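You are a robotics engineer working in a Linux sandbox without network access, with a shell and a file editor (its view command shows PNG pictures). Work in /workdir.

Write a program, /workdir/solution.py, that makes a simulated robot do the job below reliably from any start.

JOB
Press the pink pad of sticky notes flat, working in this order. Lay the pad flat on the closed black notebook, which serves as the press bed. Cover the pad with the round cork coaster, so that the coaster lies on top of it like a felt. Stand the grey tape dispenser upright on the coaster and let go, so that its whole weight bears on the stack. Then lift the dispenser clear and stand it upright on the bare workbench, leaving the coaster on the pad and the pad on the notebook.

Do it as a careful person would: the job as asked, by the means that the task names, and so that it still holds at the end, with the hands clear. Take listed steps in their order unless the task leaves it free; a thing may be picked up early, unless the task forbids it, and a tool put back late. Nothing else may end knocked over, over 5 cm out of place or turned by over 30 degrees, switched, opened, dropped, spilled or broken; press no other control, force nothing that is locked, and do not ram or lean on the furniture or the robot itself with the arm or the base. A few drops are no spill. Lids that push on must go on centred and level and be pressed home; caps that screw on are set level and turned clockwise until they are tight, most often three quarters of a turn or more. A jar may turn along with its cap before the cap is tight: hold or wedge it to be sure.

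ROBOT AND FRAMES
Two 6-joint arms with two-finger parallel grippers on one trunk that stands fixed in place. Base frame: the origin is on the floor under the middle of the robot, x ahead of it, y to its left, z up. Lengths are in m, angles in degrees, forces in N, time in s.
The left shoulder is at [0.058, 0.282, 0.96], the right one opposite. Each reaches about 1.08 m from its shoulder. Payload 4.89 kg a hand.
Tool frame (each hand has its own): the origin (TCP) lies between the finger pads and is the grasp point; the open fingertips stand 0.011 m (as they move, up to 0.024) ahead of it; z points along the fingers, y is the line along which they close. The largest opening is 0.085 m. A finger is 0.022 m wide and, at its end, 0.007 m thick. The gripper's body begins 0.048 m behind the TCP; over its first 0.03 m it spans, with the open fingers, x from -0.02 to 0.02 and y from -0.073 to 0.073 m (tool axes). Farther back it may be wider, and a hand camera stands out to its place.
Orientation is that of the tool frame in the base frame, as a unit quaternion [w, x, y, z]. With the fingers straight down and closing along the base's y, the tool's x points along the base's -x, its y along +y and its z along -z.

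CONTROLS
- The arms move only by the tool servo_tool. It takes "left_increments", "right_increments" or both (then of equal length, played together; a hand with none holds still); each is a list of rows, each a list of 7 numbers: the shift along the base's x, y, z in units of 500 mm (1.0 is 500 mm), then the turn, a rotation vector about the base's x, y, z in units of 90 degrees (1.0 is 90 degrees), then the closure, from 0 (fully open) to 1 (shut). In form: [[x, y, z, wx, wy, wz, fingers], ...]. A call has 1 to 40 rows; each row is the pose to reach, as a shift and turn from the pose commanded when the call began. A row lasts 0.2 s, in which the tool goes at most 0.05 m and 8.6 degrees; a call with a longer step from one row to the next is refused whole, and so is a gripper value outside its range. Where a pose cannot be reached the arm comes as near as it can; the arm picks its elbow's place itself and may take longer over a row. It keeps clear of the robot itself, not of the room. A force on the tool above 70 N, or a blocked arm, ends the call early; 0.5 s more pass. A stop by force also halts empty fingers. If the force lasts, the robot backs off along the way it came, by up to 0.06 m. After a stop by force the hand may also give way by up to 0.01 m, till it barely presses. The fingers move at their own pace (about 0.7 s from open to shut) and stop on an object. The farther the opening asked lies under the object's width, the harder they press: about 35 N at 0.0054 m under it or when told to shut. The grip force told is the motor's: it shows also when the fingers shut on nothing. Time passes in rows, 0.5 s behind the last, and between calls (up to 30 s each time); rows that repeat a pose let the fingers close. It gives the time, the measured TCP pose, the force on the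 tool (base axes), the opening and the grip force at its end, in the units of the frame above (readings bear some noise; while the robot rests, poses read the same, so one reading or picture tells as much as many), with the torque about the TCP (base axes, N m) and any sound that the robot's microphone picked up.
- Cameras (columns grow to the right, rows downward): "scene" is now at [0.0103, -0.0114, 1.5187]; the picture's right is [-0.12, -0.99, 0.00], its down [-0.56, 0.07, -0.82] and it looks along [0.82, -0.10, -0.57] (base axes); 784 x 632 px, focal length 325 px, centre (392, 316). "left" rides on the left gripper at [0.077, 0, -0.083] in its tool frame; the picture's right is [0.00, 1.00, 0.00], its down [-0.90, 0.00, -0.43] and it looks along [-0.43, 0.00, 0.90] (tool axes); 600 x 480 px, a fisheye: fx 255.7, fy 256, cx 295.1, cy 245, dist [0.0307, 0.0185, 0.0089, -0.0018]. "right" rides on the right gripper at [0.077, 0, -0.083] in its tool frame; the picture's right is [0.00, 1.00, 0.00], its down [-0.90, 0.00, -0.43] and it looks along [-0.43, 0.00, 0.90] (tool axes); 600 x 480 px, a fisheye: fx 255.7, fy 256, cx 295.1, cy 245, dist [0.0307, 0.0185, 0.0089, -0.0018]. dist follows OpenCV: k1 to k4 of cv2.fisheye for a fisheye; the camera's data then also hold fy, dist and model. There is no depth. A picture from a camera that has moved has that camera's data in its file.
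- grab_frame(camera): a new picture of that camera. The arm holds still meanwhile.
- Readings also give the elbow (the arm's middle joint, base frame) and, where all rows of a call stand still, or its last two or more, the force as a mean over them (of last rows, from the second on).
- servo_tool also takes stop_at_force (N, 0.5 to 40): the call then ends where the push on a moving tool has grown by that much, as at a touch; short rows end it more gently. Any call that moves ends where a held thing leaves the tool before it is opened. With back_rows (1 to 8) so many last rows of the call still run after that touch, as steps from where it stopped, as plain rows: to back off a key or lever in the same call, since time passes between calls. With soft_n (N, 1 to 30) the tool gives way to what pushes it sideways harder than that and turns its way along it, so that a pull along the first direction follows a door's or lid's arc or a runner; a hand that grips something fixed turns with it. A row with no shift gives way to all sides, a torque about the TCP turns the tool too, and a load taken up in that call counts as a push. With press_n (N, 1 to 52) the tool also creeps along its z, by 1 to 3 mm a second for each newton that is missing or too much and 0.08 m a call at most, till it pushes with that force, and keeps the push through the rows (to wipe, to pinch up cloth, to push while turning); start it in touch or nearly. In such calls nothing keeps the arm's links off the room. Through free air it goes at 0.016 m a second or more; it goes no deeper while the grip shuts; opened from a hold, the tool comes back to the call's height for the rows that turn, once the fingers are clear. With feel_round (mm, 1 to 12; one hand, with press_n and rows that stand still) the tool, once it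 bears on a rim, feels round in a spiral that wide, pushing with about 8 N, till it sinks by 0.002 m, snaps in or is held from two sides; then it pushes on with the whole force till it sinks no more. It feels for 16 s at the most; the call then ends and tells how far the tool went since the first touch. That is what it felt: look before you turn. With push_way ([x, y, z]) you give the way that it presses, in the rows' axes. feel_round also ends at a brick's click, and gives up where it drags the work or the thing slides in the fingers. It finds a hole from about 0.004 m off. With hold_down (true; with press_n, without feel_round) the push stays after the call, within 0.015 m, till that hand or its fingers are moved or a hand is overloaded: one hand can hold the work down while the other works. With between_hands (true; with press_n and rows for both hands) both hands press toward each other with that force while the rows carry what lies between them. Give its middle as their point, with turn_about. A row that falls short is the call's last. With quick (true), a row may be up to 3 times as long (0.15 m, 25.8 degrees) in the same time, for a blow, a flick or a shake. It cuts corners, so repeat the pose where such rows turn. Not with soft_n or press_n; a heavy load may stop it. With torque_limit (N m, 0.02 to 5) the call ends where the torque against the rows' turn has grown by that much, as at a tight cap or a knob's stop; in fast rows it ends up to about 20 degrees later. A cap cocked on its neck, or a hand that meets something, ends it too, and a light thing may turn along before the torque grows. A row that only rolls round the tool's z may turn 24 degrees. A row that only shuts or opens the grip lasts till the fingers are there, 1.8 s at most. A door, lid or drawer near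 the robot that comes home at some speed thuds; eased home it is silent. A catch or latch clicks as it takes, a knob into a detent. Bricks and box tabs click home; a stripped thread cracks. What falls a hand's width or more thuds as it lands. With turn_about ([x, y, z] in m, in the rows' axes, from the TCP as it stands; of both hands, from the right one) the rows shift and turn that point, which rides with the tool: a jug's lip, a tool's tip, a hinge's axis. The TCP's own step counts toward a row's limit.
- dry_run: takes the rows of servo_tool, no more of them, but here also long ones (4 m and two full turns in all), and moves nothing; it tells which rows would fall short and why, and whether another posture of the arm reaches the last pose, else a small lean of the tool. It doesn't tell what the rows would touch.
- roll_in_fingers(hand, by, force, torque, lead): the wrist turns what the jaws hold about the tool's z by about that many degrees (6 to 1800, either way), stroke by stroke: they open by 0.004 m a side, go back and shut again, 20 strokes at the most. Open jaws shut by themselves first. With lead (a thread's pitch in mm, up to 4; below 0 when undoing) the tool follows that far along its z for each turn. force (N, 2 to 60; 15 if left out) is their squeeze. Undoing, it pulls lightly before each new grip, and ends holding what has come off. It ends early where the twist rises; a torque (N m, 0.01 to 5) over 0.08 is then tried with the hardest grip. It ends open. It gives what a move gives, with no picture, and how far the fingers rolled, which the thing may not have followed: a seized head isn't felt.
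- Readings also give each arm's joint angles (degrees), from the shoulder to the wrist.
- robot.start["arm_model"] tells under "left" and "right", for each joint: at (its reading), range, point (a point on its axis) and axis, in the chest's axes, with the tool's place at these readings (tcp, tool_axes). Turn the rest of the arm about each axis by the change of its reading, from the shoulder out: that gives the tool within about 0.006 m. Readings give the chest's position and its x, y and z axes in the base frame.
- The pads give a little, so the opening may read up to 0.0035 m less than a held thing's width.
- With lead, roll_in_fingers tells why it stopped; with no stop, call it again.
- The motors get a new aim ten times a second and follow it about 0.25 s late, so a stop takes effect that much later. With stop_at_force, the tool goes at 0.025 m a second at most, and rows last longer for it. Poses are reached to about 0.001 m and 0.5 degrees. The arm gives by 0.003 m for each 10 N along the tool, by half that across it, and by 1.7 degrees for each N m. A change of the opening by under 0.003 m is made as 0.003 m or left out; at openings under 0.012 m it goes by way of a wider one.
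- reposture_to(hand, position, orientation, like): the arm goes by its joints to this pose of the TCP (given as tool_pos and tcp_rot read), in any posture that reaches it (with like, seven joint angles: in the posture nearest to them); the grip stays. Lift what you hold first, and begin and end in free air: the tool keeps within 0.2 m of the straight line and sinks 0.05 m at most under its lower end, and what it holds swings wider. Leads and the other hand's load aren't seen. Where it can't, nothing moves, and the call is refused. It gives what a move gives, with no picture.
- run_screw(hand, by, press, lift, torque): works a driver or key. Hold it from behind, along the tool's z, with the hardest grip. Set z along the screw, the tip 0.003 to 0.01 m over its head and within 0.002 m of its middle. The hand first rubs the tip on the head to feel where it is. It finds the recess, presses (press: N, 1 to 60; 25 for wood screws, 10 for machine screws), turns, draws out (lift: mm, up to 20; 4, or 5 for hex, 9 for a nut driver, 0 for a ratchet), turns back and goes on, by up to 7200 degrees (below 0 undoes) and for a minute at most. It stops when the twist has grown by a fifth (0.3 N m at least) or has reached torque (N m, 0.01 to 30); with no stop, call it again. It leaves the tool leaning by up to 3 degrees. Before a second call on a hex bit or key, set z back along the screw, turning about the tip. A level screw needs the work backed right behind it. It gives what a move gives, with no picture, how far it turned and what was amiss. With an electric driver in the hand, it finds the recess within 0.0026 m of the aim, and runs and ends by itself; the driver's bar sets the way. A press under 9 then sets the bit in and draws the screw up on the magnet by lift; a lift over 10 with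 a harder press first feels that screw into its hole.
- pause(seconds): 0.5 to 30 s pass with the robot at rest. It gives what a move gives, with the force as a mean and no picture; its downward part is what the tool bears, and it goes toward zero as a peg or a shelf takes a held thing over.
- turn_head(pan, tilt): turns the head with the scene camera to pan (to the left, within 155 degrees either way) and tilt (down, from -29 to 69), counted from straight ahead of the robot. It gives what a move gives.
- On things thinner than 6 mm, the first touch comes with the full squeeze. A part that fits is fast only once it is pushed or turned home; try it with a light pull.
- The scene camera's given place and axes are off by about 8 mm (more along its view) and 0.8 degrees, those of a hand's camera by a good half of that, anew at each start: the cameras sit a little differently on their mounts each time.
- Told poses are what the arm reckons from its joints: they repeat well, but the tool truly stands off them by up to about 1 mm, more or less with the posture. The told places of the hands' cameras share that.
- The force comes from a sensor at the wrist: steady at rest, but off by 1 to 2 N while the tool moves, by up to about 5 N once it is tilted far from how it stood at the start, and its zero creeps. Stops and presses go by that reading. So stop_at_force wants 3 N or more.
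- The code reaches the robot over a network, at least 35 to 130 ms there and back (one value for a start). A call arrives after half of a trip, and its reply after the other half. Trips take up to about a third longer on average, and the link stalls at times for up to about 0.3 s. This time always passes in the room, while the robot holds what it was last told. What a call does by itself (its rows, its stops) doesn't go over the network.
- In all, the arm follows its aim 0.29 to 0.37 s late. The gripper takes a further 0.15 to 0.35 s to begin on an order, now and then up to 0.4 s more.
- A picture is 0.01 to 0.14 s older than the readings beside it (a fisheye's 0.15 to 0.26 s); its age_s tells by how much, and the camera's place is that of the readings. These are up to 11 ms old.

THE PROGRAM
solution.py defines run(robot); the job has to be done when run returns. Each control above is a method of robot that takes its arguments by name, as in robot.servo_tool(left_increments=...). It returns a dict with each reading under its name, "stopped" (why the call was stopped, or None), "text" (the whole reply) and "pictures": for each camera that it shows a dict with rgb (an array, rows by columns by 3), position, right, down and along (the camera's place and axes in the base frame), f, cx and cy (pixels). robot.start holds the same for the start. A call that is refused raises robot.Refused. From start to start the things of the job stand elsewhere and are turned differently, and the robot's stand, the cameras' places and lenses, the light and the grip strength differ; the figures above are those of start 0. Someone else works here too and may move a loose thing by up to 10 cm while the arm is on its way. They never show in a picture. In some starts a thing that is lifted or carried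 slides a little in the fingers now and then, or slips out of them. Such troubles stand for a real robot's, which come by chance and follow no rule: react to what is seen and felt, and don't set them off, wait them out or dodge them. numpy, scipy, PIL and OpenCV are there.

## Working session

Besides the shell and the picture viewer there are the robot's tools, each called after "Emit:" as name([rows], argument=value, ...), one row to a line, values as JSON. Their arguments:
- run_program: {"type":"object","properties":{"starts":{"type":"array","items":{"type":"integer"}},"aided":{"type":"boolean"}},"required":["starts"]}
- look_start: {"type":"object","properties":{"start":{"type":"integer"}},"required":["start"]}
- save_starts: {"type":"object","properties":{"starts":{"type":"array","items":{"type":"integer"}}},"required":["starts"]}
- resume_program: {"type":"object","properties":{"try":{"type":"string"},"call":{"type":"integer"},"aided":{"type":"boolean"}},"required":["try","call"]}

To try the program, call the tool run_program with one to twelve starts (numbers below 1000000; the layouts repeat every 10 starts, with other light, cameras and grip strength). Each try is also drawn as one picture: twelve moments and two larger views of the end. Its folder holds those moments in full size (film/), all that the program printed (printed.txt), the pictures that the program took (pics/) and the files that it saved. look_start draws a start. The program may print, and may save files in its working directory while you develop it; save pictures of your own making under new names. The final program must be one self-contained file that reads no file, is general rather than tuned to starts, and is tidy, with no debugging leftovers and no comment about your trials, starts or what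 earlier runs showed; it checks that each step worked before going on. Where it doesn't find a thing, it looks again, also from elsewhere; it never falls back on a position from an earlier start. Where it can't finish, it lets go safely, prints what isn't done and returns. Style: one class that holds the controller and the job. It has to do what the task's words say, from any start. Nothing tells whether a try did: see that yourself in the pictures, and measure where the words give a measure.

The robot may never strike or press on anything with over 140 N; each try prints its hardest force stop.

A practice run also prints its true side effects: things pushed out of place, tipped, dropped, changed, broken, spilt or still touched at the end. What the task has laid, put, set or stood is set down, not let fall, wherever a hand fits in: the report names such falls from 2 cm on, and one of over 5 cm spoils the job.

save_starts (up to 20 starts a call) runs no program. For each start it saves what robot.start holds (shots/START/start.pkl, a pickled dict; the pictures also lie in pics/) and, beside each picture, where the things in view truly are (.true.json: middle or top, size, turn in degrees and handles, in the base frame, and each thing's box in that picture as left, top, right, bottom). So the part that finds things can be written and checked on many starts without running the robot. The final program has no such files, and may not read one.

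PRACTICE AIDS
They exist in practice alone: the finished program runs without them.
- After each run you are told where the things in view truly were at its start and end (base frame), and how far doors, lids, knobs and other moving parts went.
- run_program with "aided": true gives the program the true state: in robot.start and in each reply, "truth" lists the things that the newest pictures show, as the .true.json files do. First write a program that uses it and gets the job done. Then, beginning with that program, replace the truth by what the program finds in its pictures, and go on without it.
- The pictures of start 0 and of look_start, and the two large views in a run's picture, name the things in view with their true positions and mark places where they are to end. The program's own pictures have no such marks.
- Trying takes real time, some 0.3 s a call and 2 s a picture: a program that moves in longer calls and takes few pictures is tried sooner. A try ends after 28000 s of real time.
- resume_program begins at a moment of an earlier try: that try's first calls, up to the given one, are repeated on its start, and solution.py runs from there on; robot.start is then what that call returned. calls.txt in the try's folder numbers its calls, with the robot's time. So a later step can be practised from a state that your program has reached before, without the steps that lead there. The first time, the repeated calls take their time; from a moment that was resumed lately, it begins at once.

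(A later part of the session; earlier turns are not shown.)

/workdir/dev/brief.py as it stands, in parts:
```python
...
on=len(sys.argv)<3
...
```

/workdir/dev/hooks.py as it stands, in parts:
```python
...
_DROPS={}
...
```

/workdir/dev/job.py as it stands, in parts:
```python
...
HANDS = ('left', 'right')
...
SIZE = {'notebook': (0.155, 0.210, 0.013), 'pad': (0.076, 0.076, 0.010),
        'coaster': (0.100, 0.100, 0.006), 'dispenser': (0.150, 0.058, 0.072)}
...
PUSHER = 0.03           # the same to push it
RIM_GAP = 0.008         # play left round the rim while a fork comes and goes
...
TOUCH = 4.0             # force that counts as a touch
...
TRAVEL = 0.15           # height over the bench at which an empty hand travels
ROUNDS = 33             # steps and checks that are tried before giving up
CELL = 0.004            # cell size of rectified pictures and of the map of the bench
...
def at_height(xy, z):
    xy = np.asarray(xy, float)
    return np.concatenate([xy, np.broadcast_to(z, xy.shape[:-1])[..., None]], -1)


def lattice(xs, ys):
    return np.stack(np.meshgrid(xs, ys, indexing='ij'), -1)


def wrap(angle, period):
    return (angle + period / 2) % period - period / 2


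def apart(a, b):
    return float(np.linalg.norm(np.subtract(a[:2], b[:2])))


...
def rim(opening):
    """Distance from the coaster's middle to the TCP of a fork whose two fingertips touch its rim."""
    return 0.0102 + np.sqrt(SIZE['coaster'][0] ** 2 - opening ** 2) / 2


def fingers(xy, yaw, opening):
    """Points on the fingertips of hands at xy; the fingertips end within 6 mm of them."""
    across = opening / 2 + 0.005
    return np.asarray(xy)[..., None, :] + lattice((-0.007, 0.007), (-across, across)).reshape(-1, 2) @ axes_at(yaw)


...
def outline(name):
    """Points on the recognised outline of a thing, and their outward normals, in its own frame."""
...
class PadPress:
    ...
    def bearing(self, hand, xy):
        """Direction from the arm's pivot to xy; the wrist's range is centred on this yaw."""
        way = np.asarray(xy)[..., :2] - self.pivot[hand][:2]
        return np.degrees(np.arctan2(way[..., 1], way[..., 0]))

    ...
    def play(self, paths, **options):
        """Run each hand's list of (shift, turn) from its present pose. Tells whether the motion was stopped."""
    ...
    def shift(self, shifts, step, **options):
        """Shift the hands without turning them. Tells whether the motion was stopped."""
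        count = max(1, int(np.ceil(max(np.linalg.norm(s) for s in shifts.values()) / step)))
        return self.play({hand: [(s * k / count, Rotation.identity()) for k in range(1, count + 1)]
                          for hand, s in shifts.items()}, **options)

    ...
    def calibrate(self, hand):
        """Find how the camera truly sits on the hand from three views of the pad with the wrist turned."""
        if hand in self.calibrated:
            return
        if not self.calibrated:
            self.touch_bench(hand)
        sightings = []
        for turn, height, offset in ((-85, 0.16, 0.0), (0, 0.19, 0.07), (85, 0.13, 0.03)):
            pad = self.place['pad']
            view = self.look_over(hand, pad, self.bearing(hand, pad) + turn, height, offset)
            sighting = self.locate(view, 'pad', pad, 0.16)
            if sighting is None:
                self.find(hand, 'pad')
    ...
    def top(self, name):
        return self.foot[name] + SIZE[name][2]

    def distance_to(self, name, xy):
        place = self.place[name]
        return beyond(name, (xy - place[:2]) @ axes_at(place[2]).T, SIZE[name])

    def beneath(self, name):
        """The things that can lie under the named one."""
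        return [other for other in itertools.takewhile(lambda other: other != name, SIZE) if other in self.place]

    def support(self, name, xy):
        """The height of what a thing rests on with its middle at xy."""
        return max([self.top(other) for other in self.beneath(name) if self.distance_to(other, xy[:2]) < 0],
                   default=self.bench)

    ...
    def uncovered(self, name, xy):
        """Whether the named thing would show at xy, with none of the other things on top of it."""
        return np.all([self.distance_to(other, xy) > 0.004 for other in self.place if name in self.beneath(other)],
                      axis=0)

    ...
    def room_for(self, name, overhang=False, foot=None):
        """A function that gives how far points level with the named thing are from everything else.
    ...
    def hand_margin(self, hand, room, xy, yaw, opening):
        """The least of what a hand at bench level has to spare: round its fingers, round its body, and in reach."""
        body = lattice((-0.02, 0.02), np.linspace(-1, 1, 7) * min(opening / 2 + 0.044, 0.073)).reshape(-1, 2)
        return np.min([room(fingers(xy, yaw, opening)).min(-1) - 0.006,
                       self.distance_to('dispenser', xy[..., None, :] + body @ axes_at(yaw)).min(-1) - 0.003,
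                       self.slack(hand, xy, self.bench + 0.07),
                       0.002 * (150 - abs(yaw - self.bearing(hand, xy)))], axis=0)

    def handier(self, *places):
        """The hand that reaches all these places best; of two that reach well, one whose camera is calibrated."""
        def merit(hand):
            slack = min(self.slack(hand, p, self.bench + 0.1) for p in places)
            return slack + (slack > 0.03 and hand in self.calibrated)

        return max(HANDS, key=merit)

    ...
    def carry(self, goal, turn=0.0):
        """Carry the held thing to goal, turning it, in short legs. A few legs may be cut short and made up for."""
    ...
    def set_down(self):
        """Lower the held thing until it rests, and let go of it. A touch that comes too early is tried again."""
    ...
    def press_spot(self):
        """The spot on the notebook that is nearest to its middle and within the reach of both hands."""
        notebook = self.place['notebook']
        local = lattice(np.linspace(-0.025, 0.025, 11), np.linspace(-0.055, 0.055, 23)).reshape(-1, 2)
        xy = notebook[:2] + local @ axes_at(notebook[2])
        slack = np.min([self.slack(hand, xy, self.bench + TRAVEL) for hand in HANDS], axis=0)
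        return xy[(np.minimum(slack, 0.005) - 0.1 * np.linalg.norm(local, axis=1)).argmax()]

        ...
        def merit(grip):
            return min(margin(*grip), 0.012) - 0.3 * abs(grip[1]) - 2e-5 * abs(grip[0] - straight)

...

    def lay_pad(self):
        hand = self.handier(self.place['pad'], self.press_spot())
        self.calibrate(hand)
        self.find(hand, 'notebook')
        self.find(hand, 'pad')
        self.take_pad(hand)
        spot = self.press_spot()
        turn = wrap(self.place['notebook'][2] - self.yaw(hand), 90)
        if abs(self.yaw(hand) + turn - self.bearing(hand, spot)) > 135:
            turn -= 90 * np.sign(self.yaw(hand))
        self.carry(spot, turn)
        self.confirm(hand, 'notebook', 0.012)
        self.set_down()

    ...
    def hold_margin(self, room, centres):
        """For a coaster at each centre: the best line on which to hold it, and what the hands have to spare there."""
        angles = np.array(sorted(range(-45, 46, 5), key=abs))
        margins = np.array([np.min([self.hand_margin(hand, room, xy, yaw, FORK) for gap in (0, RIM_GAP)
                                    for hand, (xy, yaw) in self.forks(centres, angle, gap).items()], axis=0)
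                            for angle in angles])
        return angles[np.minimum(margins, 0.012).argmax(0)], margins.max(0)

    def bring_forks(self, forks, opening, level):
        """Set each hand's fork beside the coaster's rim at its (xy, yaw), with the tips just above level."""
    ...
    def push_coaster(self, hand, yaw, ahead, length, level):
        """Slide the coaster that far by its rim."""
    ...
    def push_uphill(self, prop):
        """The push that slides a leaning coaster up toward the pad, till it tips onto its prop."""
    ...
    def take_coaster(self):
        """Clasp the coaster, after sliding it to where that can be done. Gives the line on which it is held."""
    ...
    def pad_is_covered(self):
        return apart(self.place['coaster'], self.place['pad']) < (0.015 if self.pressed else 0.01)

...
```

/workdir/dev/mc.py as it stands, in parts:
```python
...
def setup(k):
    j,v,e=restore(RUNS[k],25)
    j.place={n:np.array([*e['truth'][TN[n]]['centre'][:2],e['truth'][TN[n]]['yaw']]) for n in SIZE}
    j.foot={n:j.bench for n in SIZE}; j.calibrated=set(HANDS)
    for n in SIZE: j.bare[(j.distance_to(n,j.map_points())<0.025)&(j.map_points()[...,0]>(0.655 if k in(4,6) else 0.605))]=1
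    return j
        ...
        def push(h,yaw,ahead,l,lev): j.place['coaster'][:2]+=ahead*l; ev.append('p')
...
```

```bash
cd /workdir; sed -n 760,1060p dev/job.py; cat dev/hooks.py; cat dev/drops.py
```

```text
    def hold_margin(self, room, centres):
        """For a coaster at each centre: the best line on which to hold it, and what the hands have to spare there."""
        angles = np.array(sorted(range(-45, 46, 5), key=abs))
        margins = np.array([np.min([self.hand_margin(hand, room, xy, yaw, FORK) for gap in (0, RIM_GAP)
                                    for hand, (xy, yaw) in self.forks(centres, angle, gap).items()], axis=0)
                            for angle in angles])
        return angles[np.minimum(margins, 0.012).argmax(0)], margins.max(0)

    def bring_forks(self, forks, opening, level):
        """Set each hand's fork beside the coaster's rim at its (xy, yaw), with the tips just above level."""
        hands, leaning = list(forks), self.prop('coaster') is not None
        hover = self.top('coaster') + 0.04 + 0.015 * leaning
        self.travel({h: (at_height(xy, hover), yaw) for h, (xy, yaw) in forks.items()})
        self.confirm(hands[0], 'coaster', 0.025 if leaning else 0.008)
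        self.set_opening(hands, opening)
        low = level + fingertip(opening)
        for hand in hands:
            touched = self.lower([hand], self.position(hand)[2] - low + 0.004)
            height = self.position(hand)[2]
            if touched and height > low + 0.0035:
                raise RuntimeError('a finger met something beside the coaster')
            seat = max(height, low - 0.0015) + 0.001 if touched else low + 0.002
            self.shift({hand: UP * (seat - height)}, 0.004)

    def push_coaster(self, hand, yaw, ahead, length, level):
        """Slide the coaster that far by its rim."""
        self.bring_forks({hand: (self.place['coaster'][:2] - (rim(PUSHER) + RIM_GAP) * ahead, yaw)}, PUSHER, level)
        blocked = self.shift({hand: at_height((RIM_GAP + length) * ahead, 0)}, 0.005, stop_at_force=2 * TOUCH)
        self.place['coaster'][:2] = self.position(hand)[:2] + rim(PUSHER) * ahead
        self.foot['coaster'] = self.support('coaster', self.place['coaster'])
        self.shift({hand: at_height(-RIM_GAP * ahead, 0)}, 0.004)
        if blocked:
            raise RuntimeError('the coaster would not slide')

    def push_to_room(self, room):
        """The push that best brings the coaster toward a place where both hands can take it, or None."""
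        centre, inland, level = self.place['coaster'][:2], self.room_for('coaster'), self.foot['coaster']
        lengths, radius = np.arange(0, 0.25, 0.01), SIZE['coaster'][0] / 2
        best_merit, best_push = self.hold_margin(room, centre)[1] + 0.002, None
        for heading in self.place['notebook'][2] + np.arange(0, 360, 10):
            ahead = axes_at(heading)[0]
            way = centre + lengths[:, None] * ahead
            gain = np.minimum(self.hold_margin(room, way)[1], 0.015) - 0.03 * lengths
            clear = room(way) >= min(room(centre) - 0.002, radius + 0.004)
            clear &= inland(way) >= min(inland(centre) - 0.002, 0.7 * radius)
            if level > self.bench:
                clear &= self.distance_to('notebook', way) < max(self.distance_to('notebook', centre) + 0.001, -0.01)
            for hand in HANDS:
                yaw = self.bearing(hand, centre) + wrap(heading - self.bearing(hand, centre), 180)
                track = np.vstack([centre - RIM_GAP * ahead, way[1:]]) - rim(PUSHER) * ahead
                margin = np.minimum.accumulate(np.where(clear, self.hand_margin(hand, room, track, yaw, PUSHER), -1))
                merit = np.where((margin > 0) & (lengths > 0), gain + 0.3 * np.minimum(margin - 0.008, 0), -1)
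                if merit.max() > best_merit:
                    best_merit, best_push = merit.max(), (hand, yaw, ahead, lengths[merit.argmax()], level)
        return best_push

    def push_uphill(self, prop):
        """The push that slides a leaning coaster up toward the pad, till it tips onto its prop."""
        centre = self.place['coaster'][:2]
        ahead = (self.place['pad'][:2] - centre) / apart(self.place['pad'], centre)
        lengths = np.arange(0, 0.09, 0.002)
        way = centre + lengths[:, None] * ahead
        track = way - rim(PUSHER) * ahead
        hand = self.handier(track[0], track[-1])
        straight = self.bearing(hand, centre)
        yaw = straight + wrap(np.degrees(np.arctan2(ahead[1], ahead[0])) - straight, 180)
        floor = np.max([np.where(self.distance_to(other, fingers(track, yaw, PUSHER)).min(-1) < 0.008,
                                 self.top(other), self.bench) for other in self.beneath('coaster')], axis=0)
        level = floor[lengths <= 0.01].max()
        going = np.logical_and.accumulate((floor <= level) & (self.distance_to(prop, way) > -0.018))
        return hand, yaw, ahead, lengths[going].max(), level

    def squeeze(self):
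        """The force with which the two hands, at rest, press on what lies between them."""
        self.wait(HANDS)
        between = self.position('left') - self.position('right')
        left, right = (np.array(self.reading[h + '_ft_force']) - self.rest_force[h] for h in HANDS)
        return (left - right) @ between / np.linalg.norm(between) / 2

    def spread(self, distance):
        """Move each hand that far away from the other."""
        between = (self.position('left') - self.position('right')) * (1, 1, 0)
        self.shift({h: SIDE[h] * distance * between / np.linalg.norm(between) for h in HANDS}, 0.003)

    def fork_play(self):
        """How much farther from the middle each fork is than it would be with both its tips on the rim."""
        return apart(self.position('left'), self.position('right')) / 2 - rim(self.opening['left'])

    def tighten(self, least, most):
        """Move the hands until their squeeze lies between least and most. Tells whether the coaster is there."""
        for _ in range(10):
            squeeze = self.squeeze()
            if self.fork_play() < -0.003:
                return False
            if least <= squeeze <= most:
                return True
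            self.spread(np.clip((squeeze - (least + most) / 2) / 4500, -0.001, 0.001))
        return self.squeeze() > least / 2

    def clasp_coaster(self, angle):
        """Take the coaster between both hands' forks; narrowing them centres it, so that all four tips bear."""
        self.bring_forks(self.forks(self.place['coaster'][:2], angle, RIM_GAP), FORK, self.foot['coaster'])
        self.wait(HANDS)
        self.rest_force = {h: np.array(self.reading[h + '_ft_force']) for h in HANDS}
        self.spread(-RIM_GAP + 0.0015)
        self.held, self.taken_from = ('coaster', HANDS), self.place['coaster'].copy()
        for narrowing in (0.0035, 0.007, 0.0105):
            if not self.tighten(SQUEEZE / 2, SQUEEZE + 1):
                raise RuntimeError('the hands missed the coaster')
            self.set_opening(HANDS, FORK - narrowing)
        if not self.tighten(SQUEEZE, SQUEEZE + 3) or self.fork_play() > 0.005:
            raise RuntimeError('the coaster does not sit between the fingertips')
        self.place['coaster'][:2] = (self.position('left') + self.position('right'))[:2] / 2

    def take_coaster(self):
        """Clasp the coaster, after sliding it to where that can be done. Gives the line on which it is held."""
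        for _ in range(6):
            self.find(self.handier(self.place['coaster']), 'coaster')
            room, prop = self.room_for('coaster', overhang=True), self.prop('coaster')
            angle, margin = self.hold_margin(room, self.place['coaster'][:2])
            push = self.push_uphill(prop) if prop else self.push_to_room(room) if margin < 0.003 else None
            if push is None and margin > -0.004:
                self.clasp_coaster(angle)
                return angle
            if push:
                self.push_coaster(*push)
            elif self.distance_to('dispenser', self.place['coaster'][:2]) < 0.13:
                self.clear_dispenser()
            else:
                break
            if prop:
                self.find(self.handier(self.place['coaster']), 'coaster')
                self.find(self.handier(self.place['pad']), 'pad')
        raise RuntimeError('there is no room to take the coaster')

    def cover_pad(self):
        for hand in HANDS:
            self.calibrate(hand)
        angle = self.take_coaster()
        pad, distance = self.place['pad'][:2], apart(self.place['pad'], self.place['coaster'])
        if distance > 0.15:
            self.carry(pad + (self.place['coaster'][:2] - pad) * 0.15 / distance)
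            self.confirm(min(HANDS, key=lambda h: apart(self.position(h), pad)), 'pad', 0.008, must_show=False)

        def merit(final):
            slack = min(self.slack(h, xy, self.bench + TRAVEL) for h, (xy, _) in self.forks(pad, final, 0).items())
            return min(slack, 0.01) - 1e-5 * abs(final - angle)

        self.carry(pad, max(range(-45, 46, 5), key=merit) - angle)
        self.set_down()

    # ------------------------------------------------------------------ the dispenser

    def tape_width(self, hand):
        """How wide the held dispenser's tape looks from the hand."""
        local = at_height(lattice(np.linspace(-0.005, 0.03, 15), np.linspace(-0.016, 0.016, 81)),
                          WAIST - MARK['dispenser'][3])
        points = self.position(hand) + local @ self.orientation(hand).as_matrix().T
        tape, = self.sample(self.look(hand), ['dispenser'], points)
        return 0.032 * max((tape > 0.4).mean(), 0.1)

    def take_dispenser(self, hand):
        self.find(hand, 'dispenser')
        straight = self.bearing(hand, self.place['dispenser'])
        yaw = straight + wrap(self.place['dispenser'][2] - straight, 180)
        self.grasp(hand, 'dispenser', yaw, 0.0, WAIST, FORK, 0.02)
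        self.tape_at_grip = self.tape_width(hand)
        vacated = self.distance_to('dispenser', self.map_points()) < 0.025
        self.bare[vacated] = self.bench_top()[vacated]

    def mind_slide(self, may_regrip):
        """Allow for how far the dispenser has slid down in the fingers, which makes its tape look narrower.

        If it is far and there is bare bench below, put it down to be gripped anew.
        """
        hand, place = self.held[1][0], self.place['dispenser']
        slide = np.clip(0.07 * (self.tape_at_grip / self.tape_width(hand) - 1), 0, 0.035)
        self.foot['dispenser'] = self.position(hand)[2] - WAIST - slide
        if slide > 0.012 and may_regrip and self.standing_room(place[:2], place[2]) > 0.004:
            self.set_down()
            raise RuntimeError('the dispenser slid in the fingers')

    def standing_room(self, xy, yaw):
        """How much bare bench the dispenser and the open fingers would have all round at xy."""
        sole = lattice(np.linspace(-0.08, 0.08, 11), np.linspace(-0.03, 0.03, 5)).reshape(-1, 2)
        footprint = np.vstack([sole, [(0, -0.055), (0, 0.055)]]) @ axes_at(yaw)
        return self.room_for('dispenser', foot=self.bench)(xy[..., None, :] + footprint).min(-1)

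    def bare_spot(self, hand, near, coaster_gap=0.0):
        """The place nearest to near where the hand can stand the dispenser on the bare bench.

        As far as there is a choice, it lies at least coaster_gap from the coaster.
        """
        xy = near[:2] + lattice(*[np.arange(-0.25, 0.251, 0.01)] * 2).reshape(-1, 2)
        margin = np.minimum(self.standing_room(xy, self.place['dispenser'][2]),
                            self.slack(hand, xy, self.bench + TRAVEL) + 0.02)
        if margin.max() < 0.004:
            raise RuntimeError('there is no bare spot for the dispenser')
        merit = (np.minimum(margin, 0.02) - 0.03 * np.linalg.norm(xy - near[:2], axis=1)
                 + 0.3 * np.minimum(self.distance_to('coaster', xy), coaster_gap))
        return xy[np.where(margin < 0.004, -1, merit).argmax()]

    def clear_dispenser(self):
        """Stand the dispenser farther from the coaster, to make room for the hands."""
        hand = self.handier(self.place['dispenser'])
        self.take_dispenser(hand)
        self.carry(self.bare_spot(hand, self.place['dispenser'], coaster_gap=0.16))
        self.set_down()

    def weigh_down(self):
        hand = self.handier(self.place['dispenser'], self.place['coaster'])
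        self.take_dispenser(hand)
        if self.dispenser_home is None:
            self.dispenser_home = self.taken_from
        self.stood_aside = False
        self.carry(self.place['coaster'])
        self.set_down()
        self.reading = self.robot.pause(seconds=4)
        self.find(hand, 'dispenser')
        self.pressed = apart(self.place['dispenser'], self.place['coaster']) < 0.02

    def put_away(self):
        hand = self.handier(self.place['dispenser'], self.dispenser_home)
        self.look_over(hand, self.dispenser_home, height=0.22)
        spot = self.bare_spot(hand, self.dispenser_home)
        self.take_dispenser(hand)
        self.carry(spot)
        self.set_down()
        self.stood_aside = True

    # ------------------------------------------------------------------ the job

    def pad_is_laid(self):
        pad = self.place['pad'][:2]
        return self.distance_to('notebook', pad) < -SIZE['pad'][0] / 2 and apart(pad, self.press_spot()) < 0.035

    def pad_is_covered(self):
        return apart(self.place['coaster'], self.place['pad']) < (0.015 if self.pressed else 0.01)

    def dispenser_is_on_notebook(self):
        place = self.place['dispenser']
        sole = lattice(np.linspace(-0.075, 0.075, 7), (-0.029, 0.029)) @ axes_at(place[2])
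        return self.dispenser_home is not None and self.distance_to('notebook', place[:2] + sole).min() < 0

    def find_things(self):
        self.survey(list(SIZE))
        self.surveyed = self.checked = True

    def check_things(self):
        """Look at the things again from the top of the stack down."""
        for name in reversed(SIZE):
            self.find(self.handier(self.place[name]), name)
            if self.dispenser_is_on_notebook():
                break
        for name in SIZE:
            self.foot[name] = self.support(name, self.place[name])
        self.pressed = self.pressed and self.pad_is_laid() and self.pad_is_covered()
        self.checked = True

    def steps_left(self):
        """The steps that remain, judged by where the things were last seen, as (method, description)."""
        steps = [(self.lay_pad, 'lay the pad on the notebook'),
                 (self.cover_pad, 'cover the pad with the coaster'),
                 (self.weigh_down, 'stand the dispenser on the coaster'),
                 (self.put_away, 'stand the dispenser on the bare bench')]
        if not self.surveyed:
            return [(self.find_things, 'find the things')] + steps
        done = [self.pad_is_laid(), self.pad_is_covered(), self.pressed,
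                self.stood_aside and not self.dispenser_is_on_notebook(), False]
        left = steps[done.index(False):]
        if self.dispenser_is_on_notebook() and len(left) > 1:
            left = steps[-1:] + left
        return left if self.checked else [(self.check_things, 'check where the things are')] + left

    def attempt(self, step, description):
        """Tells whether the step went through."""
        try:
            step()
        except (RuntimeError, self.robot.Refused) as trouble:
            print(f'While trying to {description}: {trouble}.')
            return False
        return True

    def run(self):
        for _ in range(ROUNDS):
            if not self.steps_left():
                break
            step, description = self.steps_left()[0]
            self.checked = False
            if not self.attempt(step, description):
                self.attempt(self.recover, 'let go')
        undone = [description for _, description in self.steps_left()]
        print('Not done: ' + '; '.join(undone) + '.' if undone else 'The pad has been pressed.')


def run(robot):
    PadPress(robot).run()


# ======== development hooks ========
import pickle, traceback
_TN={'pad':'sticky notes','notebook':'notebook','coaster':'coaster','dispenser':'tape dispenser'}
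class _Spy:
    def __init__(s,r):
        s.r=r; s.start=r.start; s.Refused=r.Refused; s.truth={}; s.n=0; s.f=open('log.txt','w'); s.note(r.start); s.clock=0; s.pics=[]
    def log(s,*a): print(*a,file=s.f,flush=True)
    def note(s,r):
        for x in r.get('truth') or []:
            if x['name'] in _TN.values():
                o=s.truth.get(x['name'])
                if o and (np.linalg.norm(np.subtract(o['centre'],x['centre']))>0.0015 or o['tilt']!=x['tilt']): s.log('      TRUTH',x['name'],x['centre'],x['yaw'],'tilt',x['tilt'])
                s.truth[x['name']]=x
    def __getattr__(s,k):
        def f(**kw):
            s.n+=1
            r=getattr(s.r,k)(**kw)
            if k=='grab_frame': s.log(f'{s.n:3d} pic',kw['camera'])
            else:
                hs=[h for h in HANDS if h+'_increments' in kw]
                s.log(f"{s.n:3d} {r['clock']:.0f}s",k[:5],*[f"{h[0]}{len(kw[h+'_increments'])} {r[h+'_tool_pos']} F{r[h+'_ft_force']} w{r[h+'_width']} g{r[h+'_grasp_force']}" for h in hs],('T%s'%r[hs[0]+'_torque'] if len(hs)==1 and r[hs[0]+'_grasp_force']>4 else ''),(r['stopped'] or '').replace('the force on the tool changed by as much as was asked','TOUCH')[:(40 if 'as was asked' in (r['stopped'] or '') else 300)])
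            s.note(r); return r
        return f
class _Dev(PadPress):
    def look(s,hand):
        v=super().look(hand)
        p={k:v[k] for k in ('position','right','down','along','f','fy','cx','cy','dist')}; p['png']=cv2.imencode('.png',v['rgb'])[1]
        s.robot.pics.append(dict(n=s.robot.n,hand=hand,pic=p,reading={k:x for k,x in s.reading.items() if k.startswith(('left_','right_'))},truth=dict(s.robot.truth),mount=dict(s.mount),bench=s.bench,place={k:x.copy() for k,x in s.place.items()},foot=dict(s.foot),wood=dict(s.wood),held=s.held))
        return v
    def match(s,view,name,foot,near,radius):
        r=super().match(view,name,foot,near,radius); s._m=r; return r
    def locate(s,view,name,near,radius,foot=None):
        r=super().locate(view,name,near,radius,foot)
        if foot is None:
            t=s.robot.truth.get(_TN[name])
            if r:
                e='' if not t else 'err %.1f %.1f %.1f'%(*(1e3*(r['place'][:2]-t['centre'][:2])),wrap(r['place'][2]-t['yaw'],{'pad':90,'coaster':1e-6}.get(name,180)))
                s.robot.log('      see',name,np.round(r['place'],3),'foot %.3f score %.2f n %d'%(r['foot'],r['score'],len(r['edge']['z'])),e)
            elif radius<0.3: s.robot.log('      MISS',name,'%.2f'%s._m[0],np.round(s._m[1],3))
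        return r
    def mind_slide(s,may_regrip):
        try: return super().mind_slide(may_regrip)
        finally:
            if s.held: s.robot.log('      slide %.1f'%(1e3*(s.position(s.held[1][0])[2]-WAIST-s.foot['dispenser'])),'true %.1f'%(1e3*(s.position(s.held[1][0])[2]-WAIST+0.036-s.robot.truth['tape dispenser']['centre'][2])) if s.robot.truth else '')
    def squeeze(s):
        r=super().squeeze(); s.robot.log('      squeeze %.1f rim %.1f'%(r,500*apart(s.position('left'),s.position('right')))); return r
    def confirm(s,hand,name,tolerance,must_show=True):
        ms=[]; m=s.match
        def f(*a):
            r=m(*a); ms.append(round(r[0],2)); return r
        s.match=f
        try: return super().confirm(hand,name,tolerance,must_show)
        finally: del s.match; s.robot.log('      confirm',name,ms)
    def carry_leg(s,leg):
        name,hands=s.held
        d=_DROPS.get(name)
        if d:
            ref=s.place[{'pad':'notebook','coaster':'pad','dispenser':'coaster'}[name]]
            f=(lambda p: s.distance_to('notebook',p)) if name=='pad' else (lambda p: apart(p,ref))
            a,b=f(s.place[name][:2]),f(s.place[name][:2]+leg[:2])
            if a>d[0]>=b:
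                t=(a-d.pop(0))/(a-b); super().carry_leg(t*leg)
                s.robot.log('   DROP',name,f(s.place[name][:2]))
                if name=='coaster': s.spread(0.004)
                else: s.set_opening(hands,OPEN)
                s.wait(hands); raise RuntimeError('test drop')
        return super().carry_leg(leg)
_DROPS={}
def _wrap(n):
    def f(s,*a,**k):
        if n=='calibrate' and a[0] in s.calibrated: return
        s.robot.log('>>',n,*[x for x in a if not callable(x) and not isinstance(x,list)])
        try: r=getattr(PadPress,n)(s,*a,**k)
        except Exception as e:
            s.robot.log('!!',n,repr(e)); raise
        if n=='calibrate': s.robot.log('   mount',np.round(s.mount[a[0]]*1e3,1))
        if n in('measure_bench','touch_bench'): s.robot.log('   bench',s.bench)
        return r
    setattr(_Dev,n,f)
for _n in ('lay_pad','cover_pad','weigh_down','put_away','measure_bench','touch_bench','calibrate','push_coaster','check_things','clasp_coaster','grasp','carry','set_down','recover'): _wrap(_n)
def run(robot):
    spy=_Spy(robot)
    try: _Dev(spy).run()
    except Exception: traceback.print_exc(); print(traceback.format_exc())
    pickle.dump(spy.pics,open('log.pkl','wb'))

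import os,random
random.seed(os.urandom(8))
_DROPS.update(pad=[random.uniform(0.001,0.03)],coaster=[random.uniform(0.04,0.125)],dispenser=[random.uniform(0.03,0.15)])
```

```bash
cd /workdir; cp dev/job.py dev/job_v4.py; ls runs | tail -8; cat dev/brief.py; cat dev/mc.py; python3 dev/brief.py 021_start34 'push_coaster|TRUTH|DROP|!!' 70
```

```text
020_start247
020_start248
020_start249
020_start250
021_start33
021_start34
021_start37
021_start39
import sys,re
# brief.py RUN [from-pattern] [max events]
L=open(f'runs/{sys.argv[1]}/log.txt').read().split('\n')
out=[];last={}
on=len(sys.argv)<3
for l in L:
    if not on and re.search(sys.argv[2],l): on=True
    if 'TRUTH' in l: last[l.split('[')[0].split()[-1]]=re.sub(r'\s+',' ',l.split('TRUTH')[1]).replace('sticky notes','pad').replace('tape ','').replace(', ',',').replace('0.','.')
    elif on and (l.startswith(('>> push','>> clasp','>> grasp','>> check','!!')) or 'DROP' in l):
        out+=['{'+x.strip()+'}' for x in last.values()]; last={}
        out.append(re.sub(r'(\d\.\d{3})\d+',r'\1',l.strip()).replace('RuntimeError',''))
    elif not on: last={}
print(' '.join(out[:int(sys.argv[3]) if len(sys.argv)>3 else 99]))
import sys; sys.path.insert(0,'dev')
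from t7 import *
RUNS={0:'017_start0',1:'017_start1',2:'012_start2',3:'016_start3',4:'012_start4',5:'016_start5',6:'016_start6',7:'016_start7',8:'017_start8',9:'017_start9'}
TN={'pad':'sticky notes','notebook':'notebook','coaster':'coaster','dispenser':'tape dispenser'}
def setup(k):
    j,v,e=restore(RUNS[k],25)
    j.place={n:np.array([*e['truth'][TN[n]]['centre'][:2],e['truth'][TN[n]]['yaw']]) for n in SIZE}
    j.foot={n:j.bench for n in SIZE}; j.calibrated=set(HANDS)
    for n in SIZE: j.bare[(j.distance_to(n,j.map_points())<0.025)&(j.map_points()[...,0]>(0.655 if k in(4,6) else 0.605))]=1
    return j
def sole(j,n):
    p=j.place[n]
    if n=='coaster': return p[:2]+outline(n)[0]
    l,w=SIZE[n][:2]
    return p[:2]+lattice(np.linspace(-l/2,l/2,9),np.linspace(-w/2,w/2,9)).reshape(-1,2)@axes_at(p[2])
def displace(j,n,rng,k):
    p0=j.place[n].copy()
    for _ in range(500):
        j.place[n]=p0+(*(rng.uniform(0.06,0.1)*axes_at(rng.uniform(0,360))[0]),0)
        s=sole(j,n); front=0.65 if k in(4,6) else 0.6
        if min(j.distance_to(o,s).min() for o in SIZE if o!=n)>0.003 and s[:,0].min()>front-0.02 and s[:,0].max()<front+0.295: return
if __name__=='__main__':
  rng=np.random.default_rng(0)
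  for k in map(int,sys.argv[1]):
    j=setup(k); base={n:p.copy() for n,p in j.place.items()}; res=[]
    for t in range(int(sys.argv[2])):
        j.place={n:p.copy() for n,p in base.items()}; j.foot={n:j.bench for n in SIZE}
        displace(j,'coaster',rng,k); c0=j.place['coaster'].copy()
        j.place['pad']=np.r_[j.press_spot(),j.place['notebook'][2]]; j.foot['pad']=j.top('notebook')
        ev=[]
        j.find=lambda h,n:None
        j.clasp_coaster=lambda a:ev.append('.')
        def push(h,yaw,ahead,l,lev): j.place['coaster'][:2]+=ahead*l; ev.append('p')
        j.push_coaster=push
        def clear(): j.place['dispenser'][:2]=j.bare_spot('left',j.place['dispenser'],0.16); ev.append('d')
        j.clear_dispenser=clear
        try: j.take_coaster()
        except RuntimeError as e: ev.append('FAIL%s%s%s'%(np.round(c0[:2],3),np.round(j.place['coaster'][:2],3),str(e)[9:16]))
        res.append(''.join(ev))
    print(k,' '.join(res),flush=True)
{pad [.761,-.1,.795] -77.0 tilt 0} DROP pad 0.020 {pad [.761,-.101,.773] -79.0 tilt 13} !! carry ('test drop') !! lay_pad ('test drop') >> check_things >> grasp right pad 101.851 -0.01 0.016 0.073 0.013 {pad [.756,-.002,.778] -78.0 tilt 0} >> check_things >> clasp_coaster -45 {coaster [.759,.078,.804] -85.0 tilt 1} DROP coaster 0.079 {coaster [.759,.077,.776] -85.0 tilt 15} !! carry ('test drop') !! cover_pad ('test drop') >> check_things >> push_coaster left -92.040 [-0.035 -0.999] 0.03 0.759 {coaster [.755,.048,.783] -85.0 tilt 14} >> push_coaster left -89.857 [ 0.002 -0.999] 0.028 0.772 {pad [.756,-.006,.778] -79.0 tilt 0} {notebook [.758,-.007,.766] 101.0 tilt 0} {coaster [.752,.056,.78] -9.0 tilt 15} !! push_coaster ('the coaster would not slide') !! cover_pad ('the coaster would not slide') >> check_things >> push_coaster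 left -85.851 [ 0.072 -0.997] 0.018 0.759 {coaster [.749,.043,.783] -95.0 tilt 14} >> push_coaster left -81.129 [ 0.154 -0.988] 0.028 0.772 {pad [.757,-.011,.778] -79.0 tilt 0} {notebook [.759,-.012,.766] 10.0 tilt 0} {coaster [.747,.051,.78] -96.0 tilt 16} !! push_coaster ('the coaster would not slide') !! cover_pad ('the coaster would not slide') {coaster [.747,.051,.78] -96.0 tilt 15} >> check_things >> push_coaster left -80.785 [ 0.160 -0.987] 0.022 0.759 {coaster [.749,.035,.784] -94.0 tilt 14} >> push_coaster left -81.028 [ 0.155 -0.987] 0.024 0.772 {pad [.758,-.023,.778] -8.0 tilt 0} {notebook [.76,-.024,.766] 10.0 tilt 0} {coaster [.75,.034,.781] -95.0 tilt 15} >> push_coaster left -80.567 [ 0.163 -0.986] 0.036 0.772 {pad [.76,-.031,.778] -8.0 tilt 0} {notebook [.762,-.031,.766] 10.0 tilt 0} {coaster [.751,.032,.779] -94.0 tilt 15} !! push_coaster ('the coaster would not slide') !! cover_pad ('the coaster would not slide') >> check_things >> push_coaster left -80.781 [ 0.160 -0.987] 0.024 0.759 {coaster [.753,.015,.784] -92.0 tilt 14} >> push_coaster left -80.581 [ 0.163 -0.986] 0.024 0.772 {pad [.762,-.045,.778] -8.0 tilt 0} {notebook [.764,-.045,.766] 99.0 tilt 0} {coaster [.754,.013,.781] -92.0 tilt 15} >> push_coaster left -81.761 [ 0.143 -0.989] 0.036 0.772 {pad [.764,-.055,.778] -81.0 tilt 0} {notebook [.766,-.055,.766] 99.0 tilt 0} {coaster [.756,.009,.78] -92.0 tilt 16} !! push_coaster ('the coaster would not slide') !! cover_pad ('the coaster would not slide') {coaster [.756,.009,.779] -92.0 tilt 15} >> check_things >> push_coaster left -82.337 [ 0.133 -0.991] 0.022 0.759 {coaster [.758,-.007,.784] -91.0 tilt 14} >> push_coaster right 96.536 [ 0.113 -0.993] 0.028 0.772 {pad [.764,-.063,.778] -81.0 tilt 0} {notebook [.766,-.063,.766] 98.0 tilt 0} {coaster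 [.756,-.004,.781] -95.0 tilt 16} !! push_coaster ('the coaster would not slide') !! cover_pad ('the coaster would not slide')
```

```bash
cd /workdir; python3 dev/brief.py 021_start37 'DROP' 50; echo; echo; python3 dev/brief.py 021_start39 'DROP' 60; echo;echo; python3 dev/brief.py 021_start33 'DROP' 60
```

```text
{pad [.728,-.149,.796] -93.0 tilt 0} DROP pad 0.002 {pad [.728,-.149,.778] -95.0 tilt 0} !! carry ('test drop') !! lay_pad ('test drop') >> check_things >> grasp right pad 90.394 0 0.016 0.073 0.013 {pad [.738,-.072,.779] -99.0 tilt 0} >> check_things >> clasp_coaster 0 {coaster [.721,.013,.804] -134.0 tilt 1} DROP coaster 0.085 {coaster [.72,.008,.776] -135.0 tilt 15} !! carry ('test drop') !! cover_pad ('test drop') >> check_things >> push_coaster left -76.947 [ 0.225 -0.974 ] 0.028 0.758 {coaster [.729,-.017,.782] -137.0 tilt 15} >> push_coaster right 100.483 [ 0.181 -0.983] 0.032 0.771 {pad [.743,-.094,.778] -98.0 tilt 0} {notebook [.745,-.095,.766] 83.0 tilt 0} {coaster [.734,-.033,.781] -136.0 tilt 15} >> push_coaster right 99.808 [ 0.170 -0.985] 0.038 0.771 {pad [.745,-.098,.778] -97.0 tilt 0} {notebook [.746,-.1,.766] 84.0 tilt 0} {coaster [.736,-.035,.78] -136.0 tilt 15} !! push_coaster ('the coaster would not slide') !! cover_pad ('the coaster would not slide') >> check_things >> push_coaster right 100.010 [ 0.173 -0.984] 0.016 0.758 {coaster [.739,-.051,.784] -138.0 tilt 14} >> push_coaster right 98.909 [ 0.154 -0.987] 0.026 0.771 {pad [.747,-.112,.778] -97.0 tilt 0} {notebook [.748,-.113,.766] 84.0 tilt 0} {coaster [.747,-.072,.786] -134.0 tilt 14} >> push_coaster right 89.372 [-0.010 -0.999   ] 0.018 0.771 {coaster [.748,-.092,.786] -133.0 tilt 0} >> clasp_coaster 0 {coaster [.747,-.115,.787] -134.0 tilt 0} >> check_things >> grasp left dispenser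 -85.599 0.0 0.032 0.046 0.02 {dispenser [.756,-.082,.842] 96.0 tilt 0} DROP dispenser 0.035 {coaster [.749,-.099,.794] -135.0 tilt 19} {dispenser [.759,-.055,.82] 96.0 tilt 19} !! carry ('test drop') !! weigh_down ('test drop') >> check_things >> grasp left dispenser -83.509 0.0 0.032 0.046 0.02 {coaster [.753,-.088,.786] -137.0 tilt 12}


{pad [.806,-.205,.796] -17.0 tilt 0} DROP pad 0.007 {pad [.807,-.208,.775] -17.0 tilt 14} !! carry ('test drop') !! lay_pad ('test drop') >> check_things >> grasp right pad 101.505 -0.01 0.016 0.073 0.013 {pad [.758,-.09,.778] 179.0 tilt 0} >> check_things >> clasp_coaster -45 {coaster [.794,.015,.804] 10.0 tilt 0} DROP coaster 0.110 {coaster [.794,.016,.776] 99.0 tilt 15} !! carry ('test drop') !! cover_pad ('test drop') >> check_things >> clasp_coaster 45 {coaster [.823,.102,.763] 10.0 tilt 0} !! clasp_coaster ('the coaster has been moved') !! cover_pad ('the coaster has been moved') >> check_things >> clasp_coaster -45 {coaster [.758,-.09,.786] 101.0 tilt 0} >> check_things >> grasp left dispenser -63.372 0.0 0.032 0.046 0.02 {dispenser [.756,.032,.844] -64.0 tilt 0} DROP dispenser 0.128 {pad [.752,-.172,.778] -177.0 tilt 0} {coaster [.753,-.087,.797] -102.0 tilt 154} {dispenser [.756,.029,.807] -57.0 tilt 8} !! carry ('test drop') !! weigh_down ('test drop') >> check_things >> grasp left dispenser -55.211 0.0 0.032 0.046 0.02 {coaster [.748,-.082,.776] -97.0 tilt 180} {dispenser [.738,.282,.796] -56.0 tilt 0} >> check_things >> grasp right pad 91.972 0 0.016 0.073 0.0 {pad [.755,-.135,.783] -18.0 tilt 8} !! carry ('the pad slipped out') !! lay_pad ('the pad slipped out') >> check_things >> grasp right pad 88.448 -0.01 0.016 0.073 0.0 {pad [.756,-.092,.784] 18.0 tilt 0} >> check_things !! check_things ('not found: coaster') >> check_things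 !! check_things ('not found: coaster') >> check_things !! check_things ('not found: coaster') >> check_things !! check_things ('not found: coaster') >> check_things !! check_things ('not found: coaster') >> check_things !! check_things ('not found: coaster') >> check_things !! check_things ('not found: coaster') >> check_things !! check_things ('not found: coaster')


{pad [.732,-.31,.796] 3.0 tilt 0} DROP pad 0.024 {pad [.732,-.312,.773] .0 tilt 10} !! carry ('test drop') !! lay_pad ('test drop') >> check_things >> grasp right pad 92.096 -0.02 0.016 0.073 0.013 {pad [.706,-.187,.778] -2.0 tilt 0} >> check_things >> push_coaster left 71.958 [-0.309 -0.950] 0.11 0.758 {coaster [.77,.194,.763] -3.0 tilt 0} >> clasp_coaster -30 {coaster [.721,-.105,.802] -22.0 tilt 6} DROP coaster 0.082 {coaster [.718,-.101,.775] -23.0 tilt 14} !! carry ('test drop') !! cover_pad ('test drop') >> check_things >> push_coaster right 82.315 [-0.133 -0.991] 0.03 0.758 {coaster [.714,-.13,.781] -21.0 tilt 17} >> push_coaster right 82.666 [-0.127 -0.991] 0.02 0.758 {coaster [.713,-.15,.786] -18.0 tilt 16} >> clasp_coaster 0 {coaster [.713,-.148,.785] -19.0 tilt 15} !! clasp_coaster ('the hands missed the coaster') !! cover_pad ('the hands missed the coaster') {coaster [.713,-.148,.786] -19.0 tilt 16} >> check_things >> push_coaster right 80.326 [-0.168 -0.985] 0.018 0.771 {pad [.705,-.193,.778] -19.0 tilt 0} {notebook [.734,-.207,.766] -107.0 tilt 0} {coaster [.71,-.169,.786] -18.0 tilt 0} >> clasp_coaster 0 {coaster [.704,-.194,.787] -11.0 tilt 0} >> check_things >> grasp left dispenser -68.938 0.0 0.032 0.046 0.02 {dispenser [.681,.095,.796] -7.0 tilt 0} !! carry ('the dispenser slid in the fingers') !! weigh_down ('the dispenser slid in the fingers') >> check_things >> grasp right dispenser 110.674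 0.0 0.032 0.046 0.02 {dispenser [.7,-.137,.842] -69.0 tilt 0} DROP dispenser 0.057 {pad [.702,-.197,.778] -22.0 tilt 0} {coaster [.703,-.195,.798] -15.0 tilt 18} {dispenser [.706,-.128,.818] -69.0 tilt 18} !! carry ('test drop') !! weigh_down ('test drop') >> check_things >> grasp left dispenser -65.082 0.0 0.032 0.046 0.02 {coaster [.713,-.192,.793] -14.0 tilt 16} {dispenser [.72,-.126,.815] -68.0 tilt 16} {pad [.691,-.198,.778] -26.0 tilt 0} !! carry ('the dispenser slipped out') !! put_away ('the dispenser slipped out') >> check_things >> grasp left dispenser -62.034 0.0 0.032 0.046 0.02 {coaster [.722,-.191,.786] -14.0 tilt 0} {dispenser [.712,.142,.796] -67.0 tilt 0} !! carry ('the dispenser slipped out')
```

```bash
cd /workdir; cat > dev/t11.py <<'E'
import sys; sys.path.insert(0,'dev')
from mc import *
import matplotlib; 
E
cat > dev/t11.py <<'E'
import sys; sys.path.insert(0,'dev')
from mc import *
im=np.full((2*520,5*300,3),255,np.uint8)
for k in range(10):
    j=setup(k); sp=j.press_spot()
    way=np.linspace(j.place['pad'][:2],sp,50)
    wd=np.linspace(j.place['dispenser'][:2],sp,50)
    print(k,{n:np.round(p,2).tolist() for n,p in j.place.items()},'pad way to coaster %.3f disp %.3f'%(j.distance_to('coaster',way).min(),j.distance_to('dispenser',way).min()),'len %.2f %.2f'%(apart(way[0],sp),apart(wd[0],sp)))
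E
python3 dev/t11.py
```

```text
0 {'notebook': [0.73, -0.05, 11.0], 'pad': [0.83, -0.41, 109.0], 'coaster': [0.68, 0.2, 73.0], 'dispenser': [0.8, 0.43, -67.0]} pad way to coaster 0.205 disp 0.408 len 0.38 0.49
1 {'notebook': [0.74, 0.06, -105.0], 'pad': [0.68, -0.28, -175.0], 'coaster': [0.71, 0.26, 88.0], 'dispenser': [0.71, 0.46, -39.0]} pad way to coaster 0.147 disp 0.331 len 0.34 0.40
2 {'notebook': [0.74, -0.11, 95.0], 'pad': [0.71, -0.42, -108.0], 'coaster': [0.75, 0.09, -57.0], 'dispenser': [0.75, 0.33, -87.0]} pad way to coaster 0.152 disp 0.361 len 0.31 0.44
3 {'notebook': [0.74, -0.2, -108.0], 'pad': [0.75, -0.42, 21.0], 'coaster': [0.8, 0.3, -36.0], 'dispenser': [0.66, 0.33, -70.0]} pad way to coaster 0.435 disp 0.427 len 0.24 0.51
4 {'notebook': [0.76, -0.0, 101.0], 'pad': [0.77, -0.21, -76.0], 'coaster': [0.76, 0.22, -80.0], 'dispenser': [0.79, 0.47, 78.0]} pad way to coaster 0.168 disp 0.392 len 0.21 0.47
5 {'notebook': [0.74, -0.15, 50.0], 'pad': [0.8, -0.5, -100.0], 'coaster': [0.81, 0.15, -12.0], 'dispenser': [0.7, 0.42, -2.0]} pad way to coaster 0.252 disp 0.531 len 0.36 0.56
6 {'notebook': [0.74, 0.0, 96.0], 'pad': [0.77, -0.46, -121.0], 'coaster': [0.78, 0.16, 88.0], 'dispenser': [0.72, 0.33, 99.0]} pad way to coaster 0.107 disp 0.253 len 0.47 0.33
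7 {'notebook': [0.74, -0.07, 82.0], 'pad': [0.68, -0.33, -88.0], 'coaster': [0.7, 0.11, -129.0], 'dispenser': [0.83, 0.16, 96.0]} pad way to coaster 0.137 disp 0.166 len 0.26 0.25
8 {'notebook': [0.76, 0.03, -84.0], 'pad': [0.84, -0.19, 61.0], 'coaster': [0.75, 0.21, 157.0], 'dispenser': [0.73, 0.46, 61.0]} pad way to coaster 0.125 disp 0.346 len 0.24 0.42
9 {'notebook': [0.76, -0.09, 180.0], 'pad': [0.83, -0.26, -165.0], 'coaster': [0.82, 0.09, 98.0], 'dispenser': [0.74, 0.27, -64.0]} pad way to coaster 0.143 disp 0.282 len 0.18 0.36
```

```bash
cd /workdir; python3 - <<'E'
s=open('dev/job.py').read()
def rep(a,b):
    global s
    assert s.count(a)==1,(s.count(a),a)
    s=s.replace(a,b)
rep("ROUNDS = 33 ","ROUNDS = 49 ")
rep('''        if hand in self.calibrated:
            return
        if not self.calibrated:''','''        if hand in self.calibrated or not self.uncovered('pad', self.place['pad'][:2] + outline('pad')[0] / 2).all():
            return
        if not self.calibrated:''')
rep("if self.distance_to(other, xy[:2]) < 0],","if self.distance_to(other, xy[:2]) < -0.005],")
rep('''    def lay_pad(self):
        hand =''','''    def lay_pad(self):
        coaster = self.place['coaster'][:2]
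        if self.distance_to('pad', coaster) < 0.045 or apart(coaster, self.press_spot()) < 0.1:
            self.clear_coaster()
        hand =''')
rep('''    def push_coaster(self, hand, yaw, ahead, length, level):
        """Slide the coaster that far by its rim."""
        self.bring_forks({hand: (self.place['coaster'][:2] - (rim(PUSHER) + RIM_GAP) * ahead, yaw)}, PUSHER, level)
        blocked = self.shift({hand: at_height((RIM_GAP + length) * ahead, 0)}, 0.005, stop_at_force=2 * TOUCH)
''','''    def push_coaster(self, hand, yaw, ahead, track):
        """Slide the coaster ahead by its rim, with the fingertips passing just over the points of track."""
        self.bring_forks({hand: (track[0, :2], yaw)}, PUSHER, track[0, 2])
        blocked = self.play({hand: [(point - track[0], Rotation.identity()) for point in track[1:]]},
                            stop_at_force=2 * TOUCH)
''')
rep('''                    best_merit, best_push = merit.max(), (hand, yaw, ahead, lengths[merit.argmax()], level)
''','''                    track = np.linspace(track[0], track[merit.argmax()], 2 * merit.argmax() + 3)
                    best_merit, best_push = merit.max(), (hand, yaw, ahead, at_height(track, level))
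''')
a=s.index("    def push_uphill"); b=s.index("    def squeeze")
s=s[:a]+'''    def push_uphill(self, prop):
        """The push that slides a leaning coaster up till it tips onto its prop; None if the dispenser is in the way.

        The fingertips climb with the rim, so as to pass over the edges that the coaster leans on.
        """
        centre = self.place['coaster'][:2]
        ahead = (self.place[prop][:2] - centre) / apart(self.place[prop], centre)
        way = centre + np.arange(-RIM_GAP, 0.1, 0.003)[:, None] * ahead
        track = way[np.logical_and.accumulate(self.distance_to(prop, way) > -0.02)] - rim(PUSHER) * ahead
        hand = self.handier(track[0], track[-1])
        straight = self.bearing(hand, centre)
        yaw = straight + wrap(np.degrees(np.arctan2(ahead[1], ahead[0])) - straight, 180)
        if self.hand_margin(hand, self.room_for('coaster', foot=self.top(prop)), track, yaw, PUSHER).min() < 0:
            return None
        level = self.bench
        for other in self.beneath('coaster'):
            gap = self.distance_to(other, fingers(track, yaw, PUSHER)).min(-1)
            level = np.maximum(level, self.top(other) + 0.001 - 0.4 * np.maximum(gap - 0.011, 0))
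        return hand, yaw, ahead, at_height(track, level)

'''+s[b:]
rep('''        """Clasp the coaster, after sliding it to where that can be done. Gives the line on which it is held."""
''','''        """Clasp the coaster, after sliding it to where that can be done. Gives the line on which it is held."""
        for hand in HANDS:
            self.calibrate(hand)
''')
rep("if push is None and margin > -0.004:","if not push and not prop and margin > -0.004:")
rep('''    def cover_pad(self):
        for hand in HANDS:
            self.calibrate(hand)
''','''    def clear_coaster(self):
        """Lay the coaster on the bare bench, out of the pad's way."""
        angle = self.take_coaster()
        shifts = lattice(*[np.arange(-0.3, 0.301, 0.015)] * 2).reshape(-1, 2)
        xy, room = self.place['coaster'][:2] + shifts, self.room_for('coaster', foot=self.bench)
        angles, margin = self.hold_margin(room, xy)
        margin = np.minimum(margin, room(xy) - SIZE['coaster'][0] / 2)
        best = (np.minimum(margin, 0.012) - 0.03 * np.linalg.norm(shifts, axis=1)).argmax()
        if margin[best] < 0:
            raise RuntimeError('there is no bare spot for the coaster')
        self.carry(xy[best], angles[best] - angle)
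        self.set_down()

    def cover_pad(self):
''')
rep('''        return self.distance_to('notebook', pad) < -SIZE['pad'][0] / 2 and apart(pad, self.press_spot()) < 0.035
''','''        return (self.distance_to('notebook', pad) < -SIZE['pad'][0] / 2
                and (apart(pad, self.press_spot()) < 0.035 or self.pad_is_covered()))
''')
open('dev/job.py','w').write(s)
h=open('dev/hooks.py').read()
h=h.replace("*[x for x in a if not callable(x) and not isinstance(x,list)])","*[(x if np.ndim(x)<2 else str(np.round(x[[0,-1]],3).tolist())) for x in a if not callable(x) and not isinstance(x,list)])").replace("'set_down','recover')","'set_down','recover','clear_coaster','clear_dispenser')")
open('dev/hooks.py','w').write(h)
m=open('dev/mc.py').read()
m=m.replace("def push(h,yaw,ahead,l,lev): j.place['coaster'][:2]+=ahead*l; ev.append('p')","def push(h,yaw,ahead,t): j.place['coaster'][:2]=t[-1,:2]+rim(PUSHER)*ahead; ev.append('p')")
open('dev/mc.py','w').write(m)
b=open('dev/brief.py').read().replace("'>> check','!!')","'>> check','>> clear','!!')")
open('dev/brief.py','w').write(b)
E
awk 'length>120' dev/job.py; head -20 dev/t7.py; python3 dev/mc.py 0379 6
```

```text
import sys,time,ast,glob; sys.path.insert(0,'dev')
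import pickle
from job import *
class R: pass
def restore(run,n):
    L=pickle.load(open(glob.glob(f'runs/{run}')[0]+'/log.pkl','rb'))
    r=R(); r.start=pickle.load(open('shots/0/start.pkl','rb')); j=PadPress(r)
    for e in L:
        if e['n']>n: break
        e['pic']['rgb']=cv2.imdecode(e['pic']['png'],1)
        j.reading=e['reading']; j.mount=e['mount']; j.bench=e['bench'] or .76; j.place=e['place']; j.foot=e['foot']; j.held=e['held']
        r.grab_frame=lambda camera:{'pictures':{camera:e['pic']}}
        v=j.look(e['hand']); last=e
    return j,v,last
if __name__=='__main__':
  ims=[]
  for run,i,n in ast.literal_eval(sys.argv[1]):
    j,v,e=restore(run,i)
    c=np.zeros(v['rgb'].shape,np.float32)
    for m,col in (('pad',(255,0,255)),('coaster',(0,128,255)),('dispenser',(0,255,0)),('notebook',(255,100,0)),('bare',(70,70,70))): c+=v[m][...,None]*np.array(col,np.float32)
0 . . . p. . .
3 p. p. dp. . p. p.
7 . . . . d. p.
9 p. . . p. p. p.
```

```bash
cd /workdir; sed -i 's/except (RuntimeError, self.robot.Refused) as trouble/except (RuntimeError, ValueError, self.robot.Refused) as trouble/' dev/job.py
cat > dev/drops.py <<'E'

import os,random
random.seed(os.urandom(8))
_DROPS.update(coaster=[random.uniform(0.045,0.115)])
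E
cat dev/job.py dev/hooks.py dev/drops.py > solution.py
```

```text
(no output)
```

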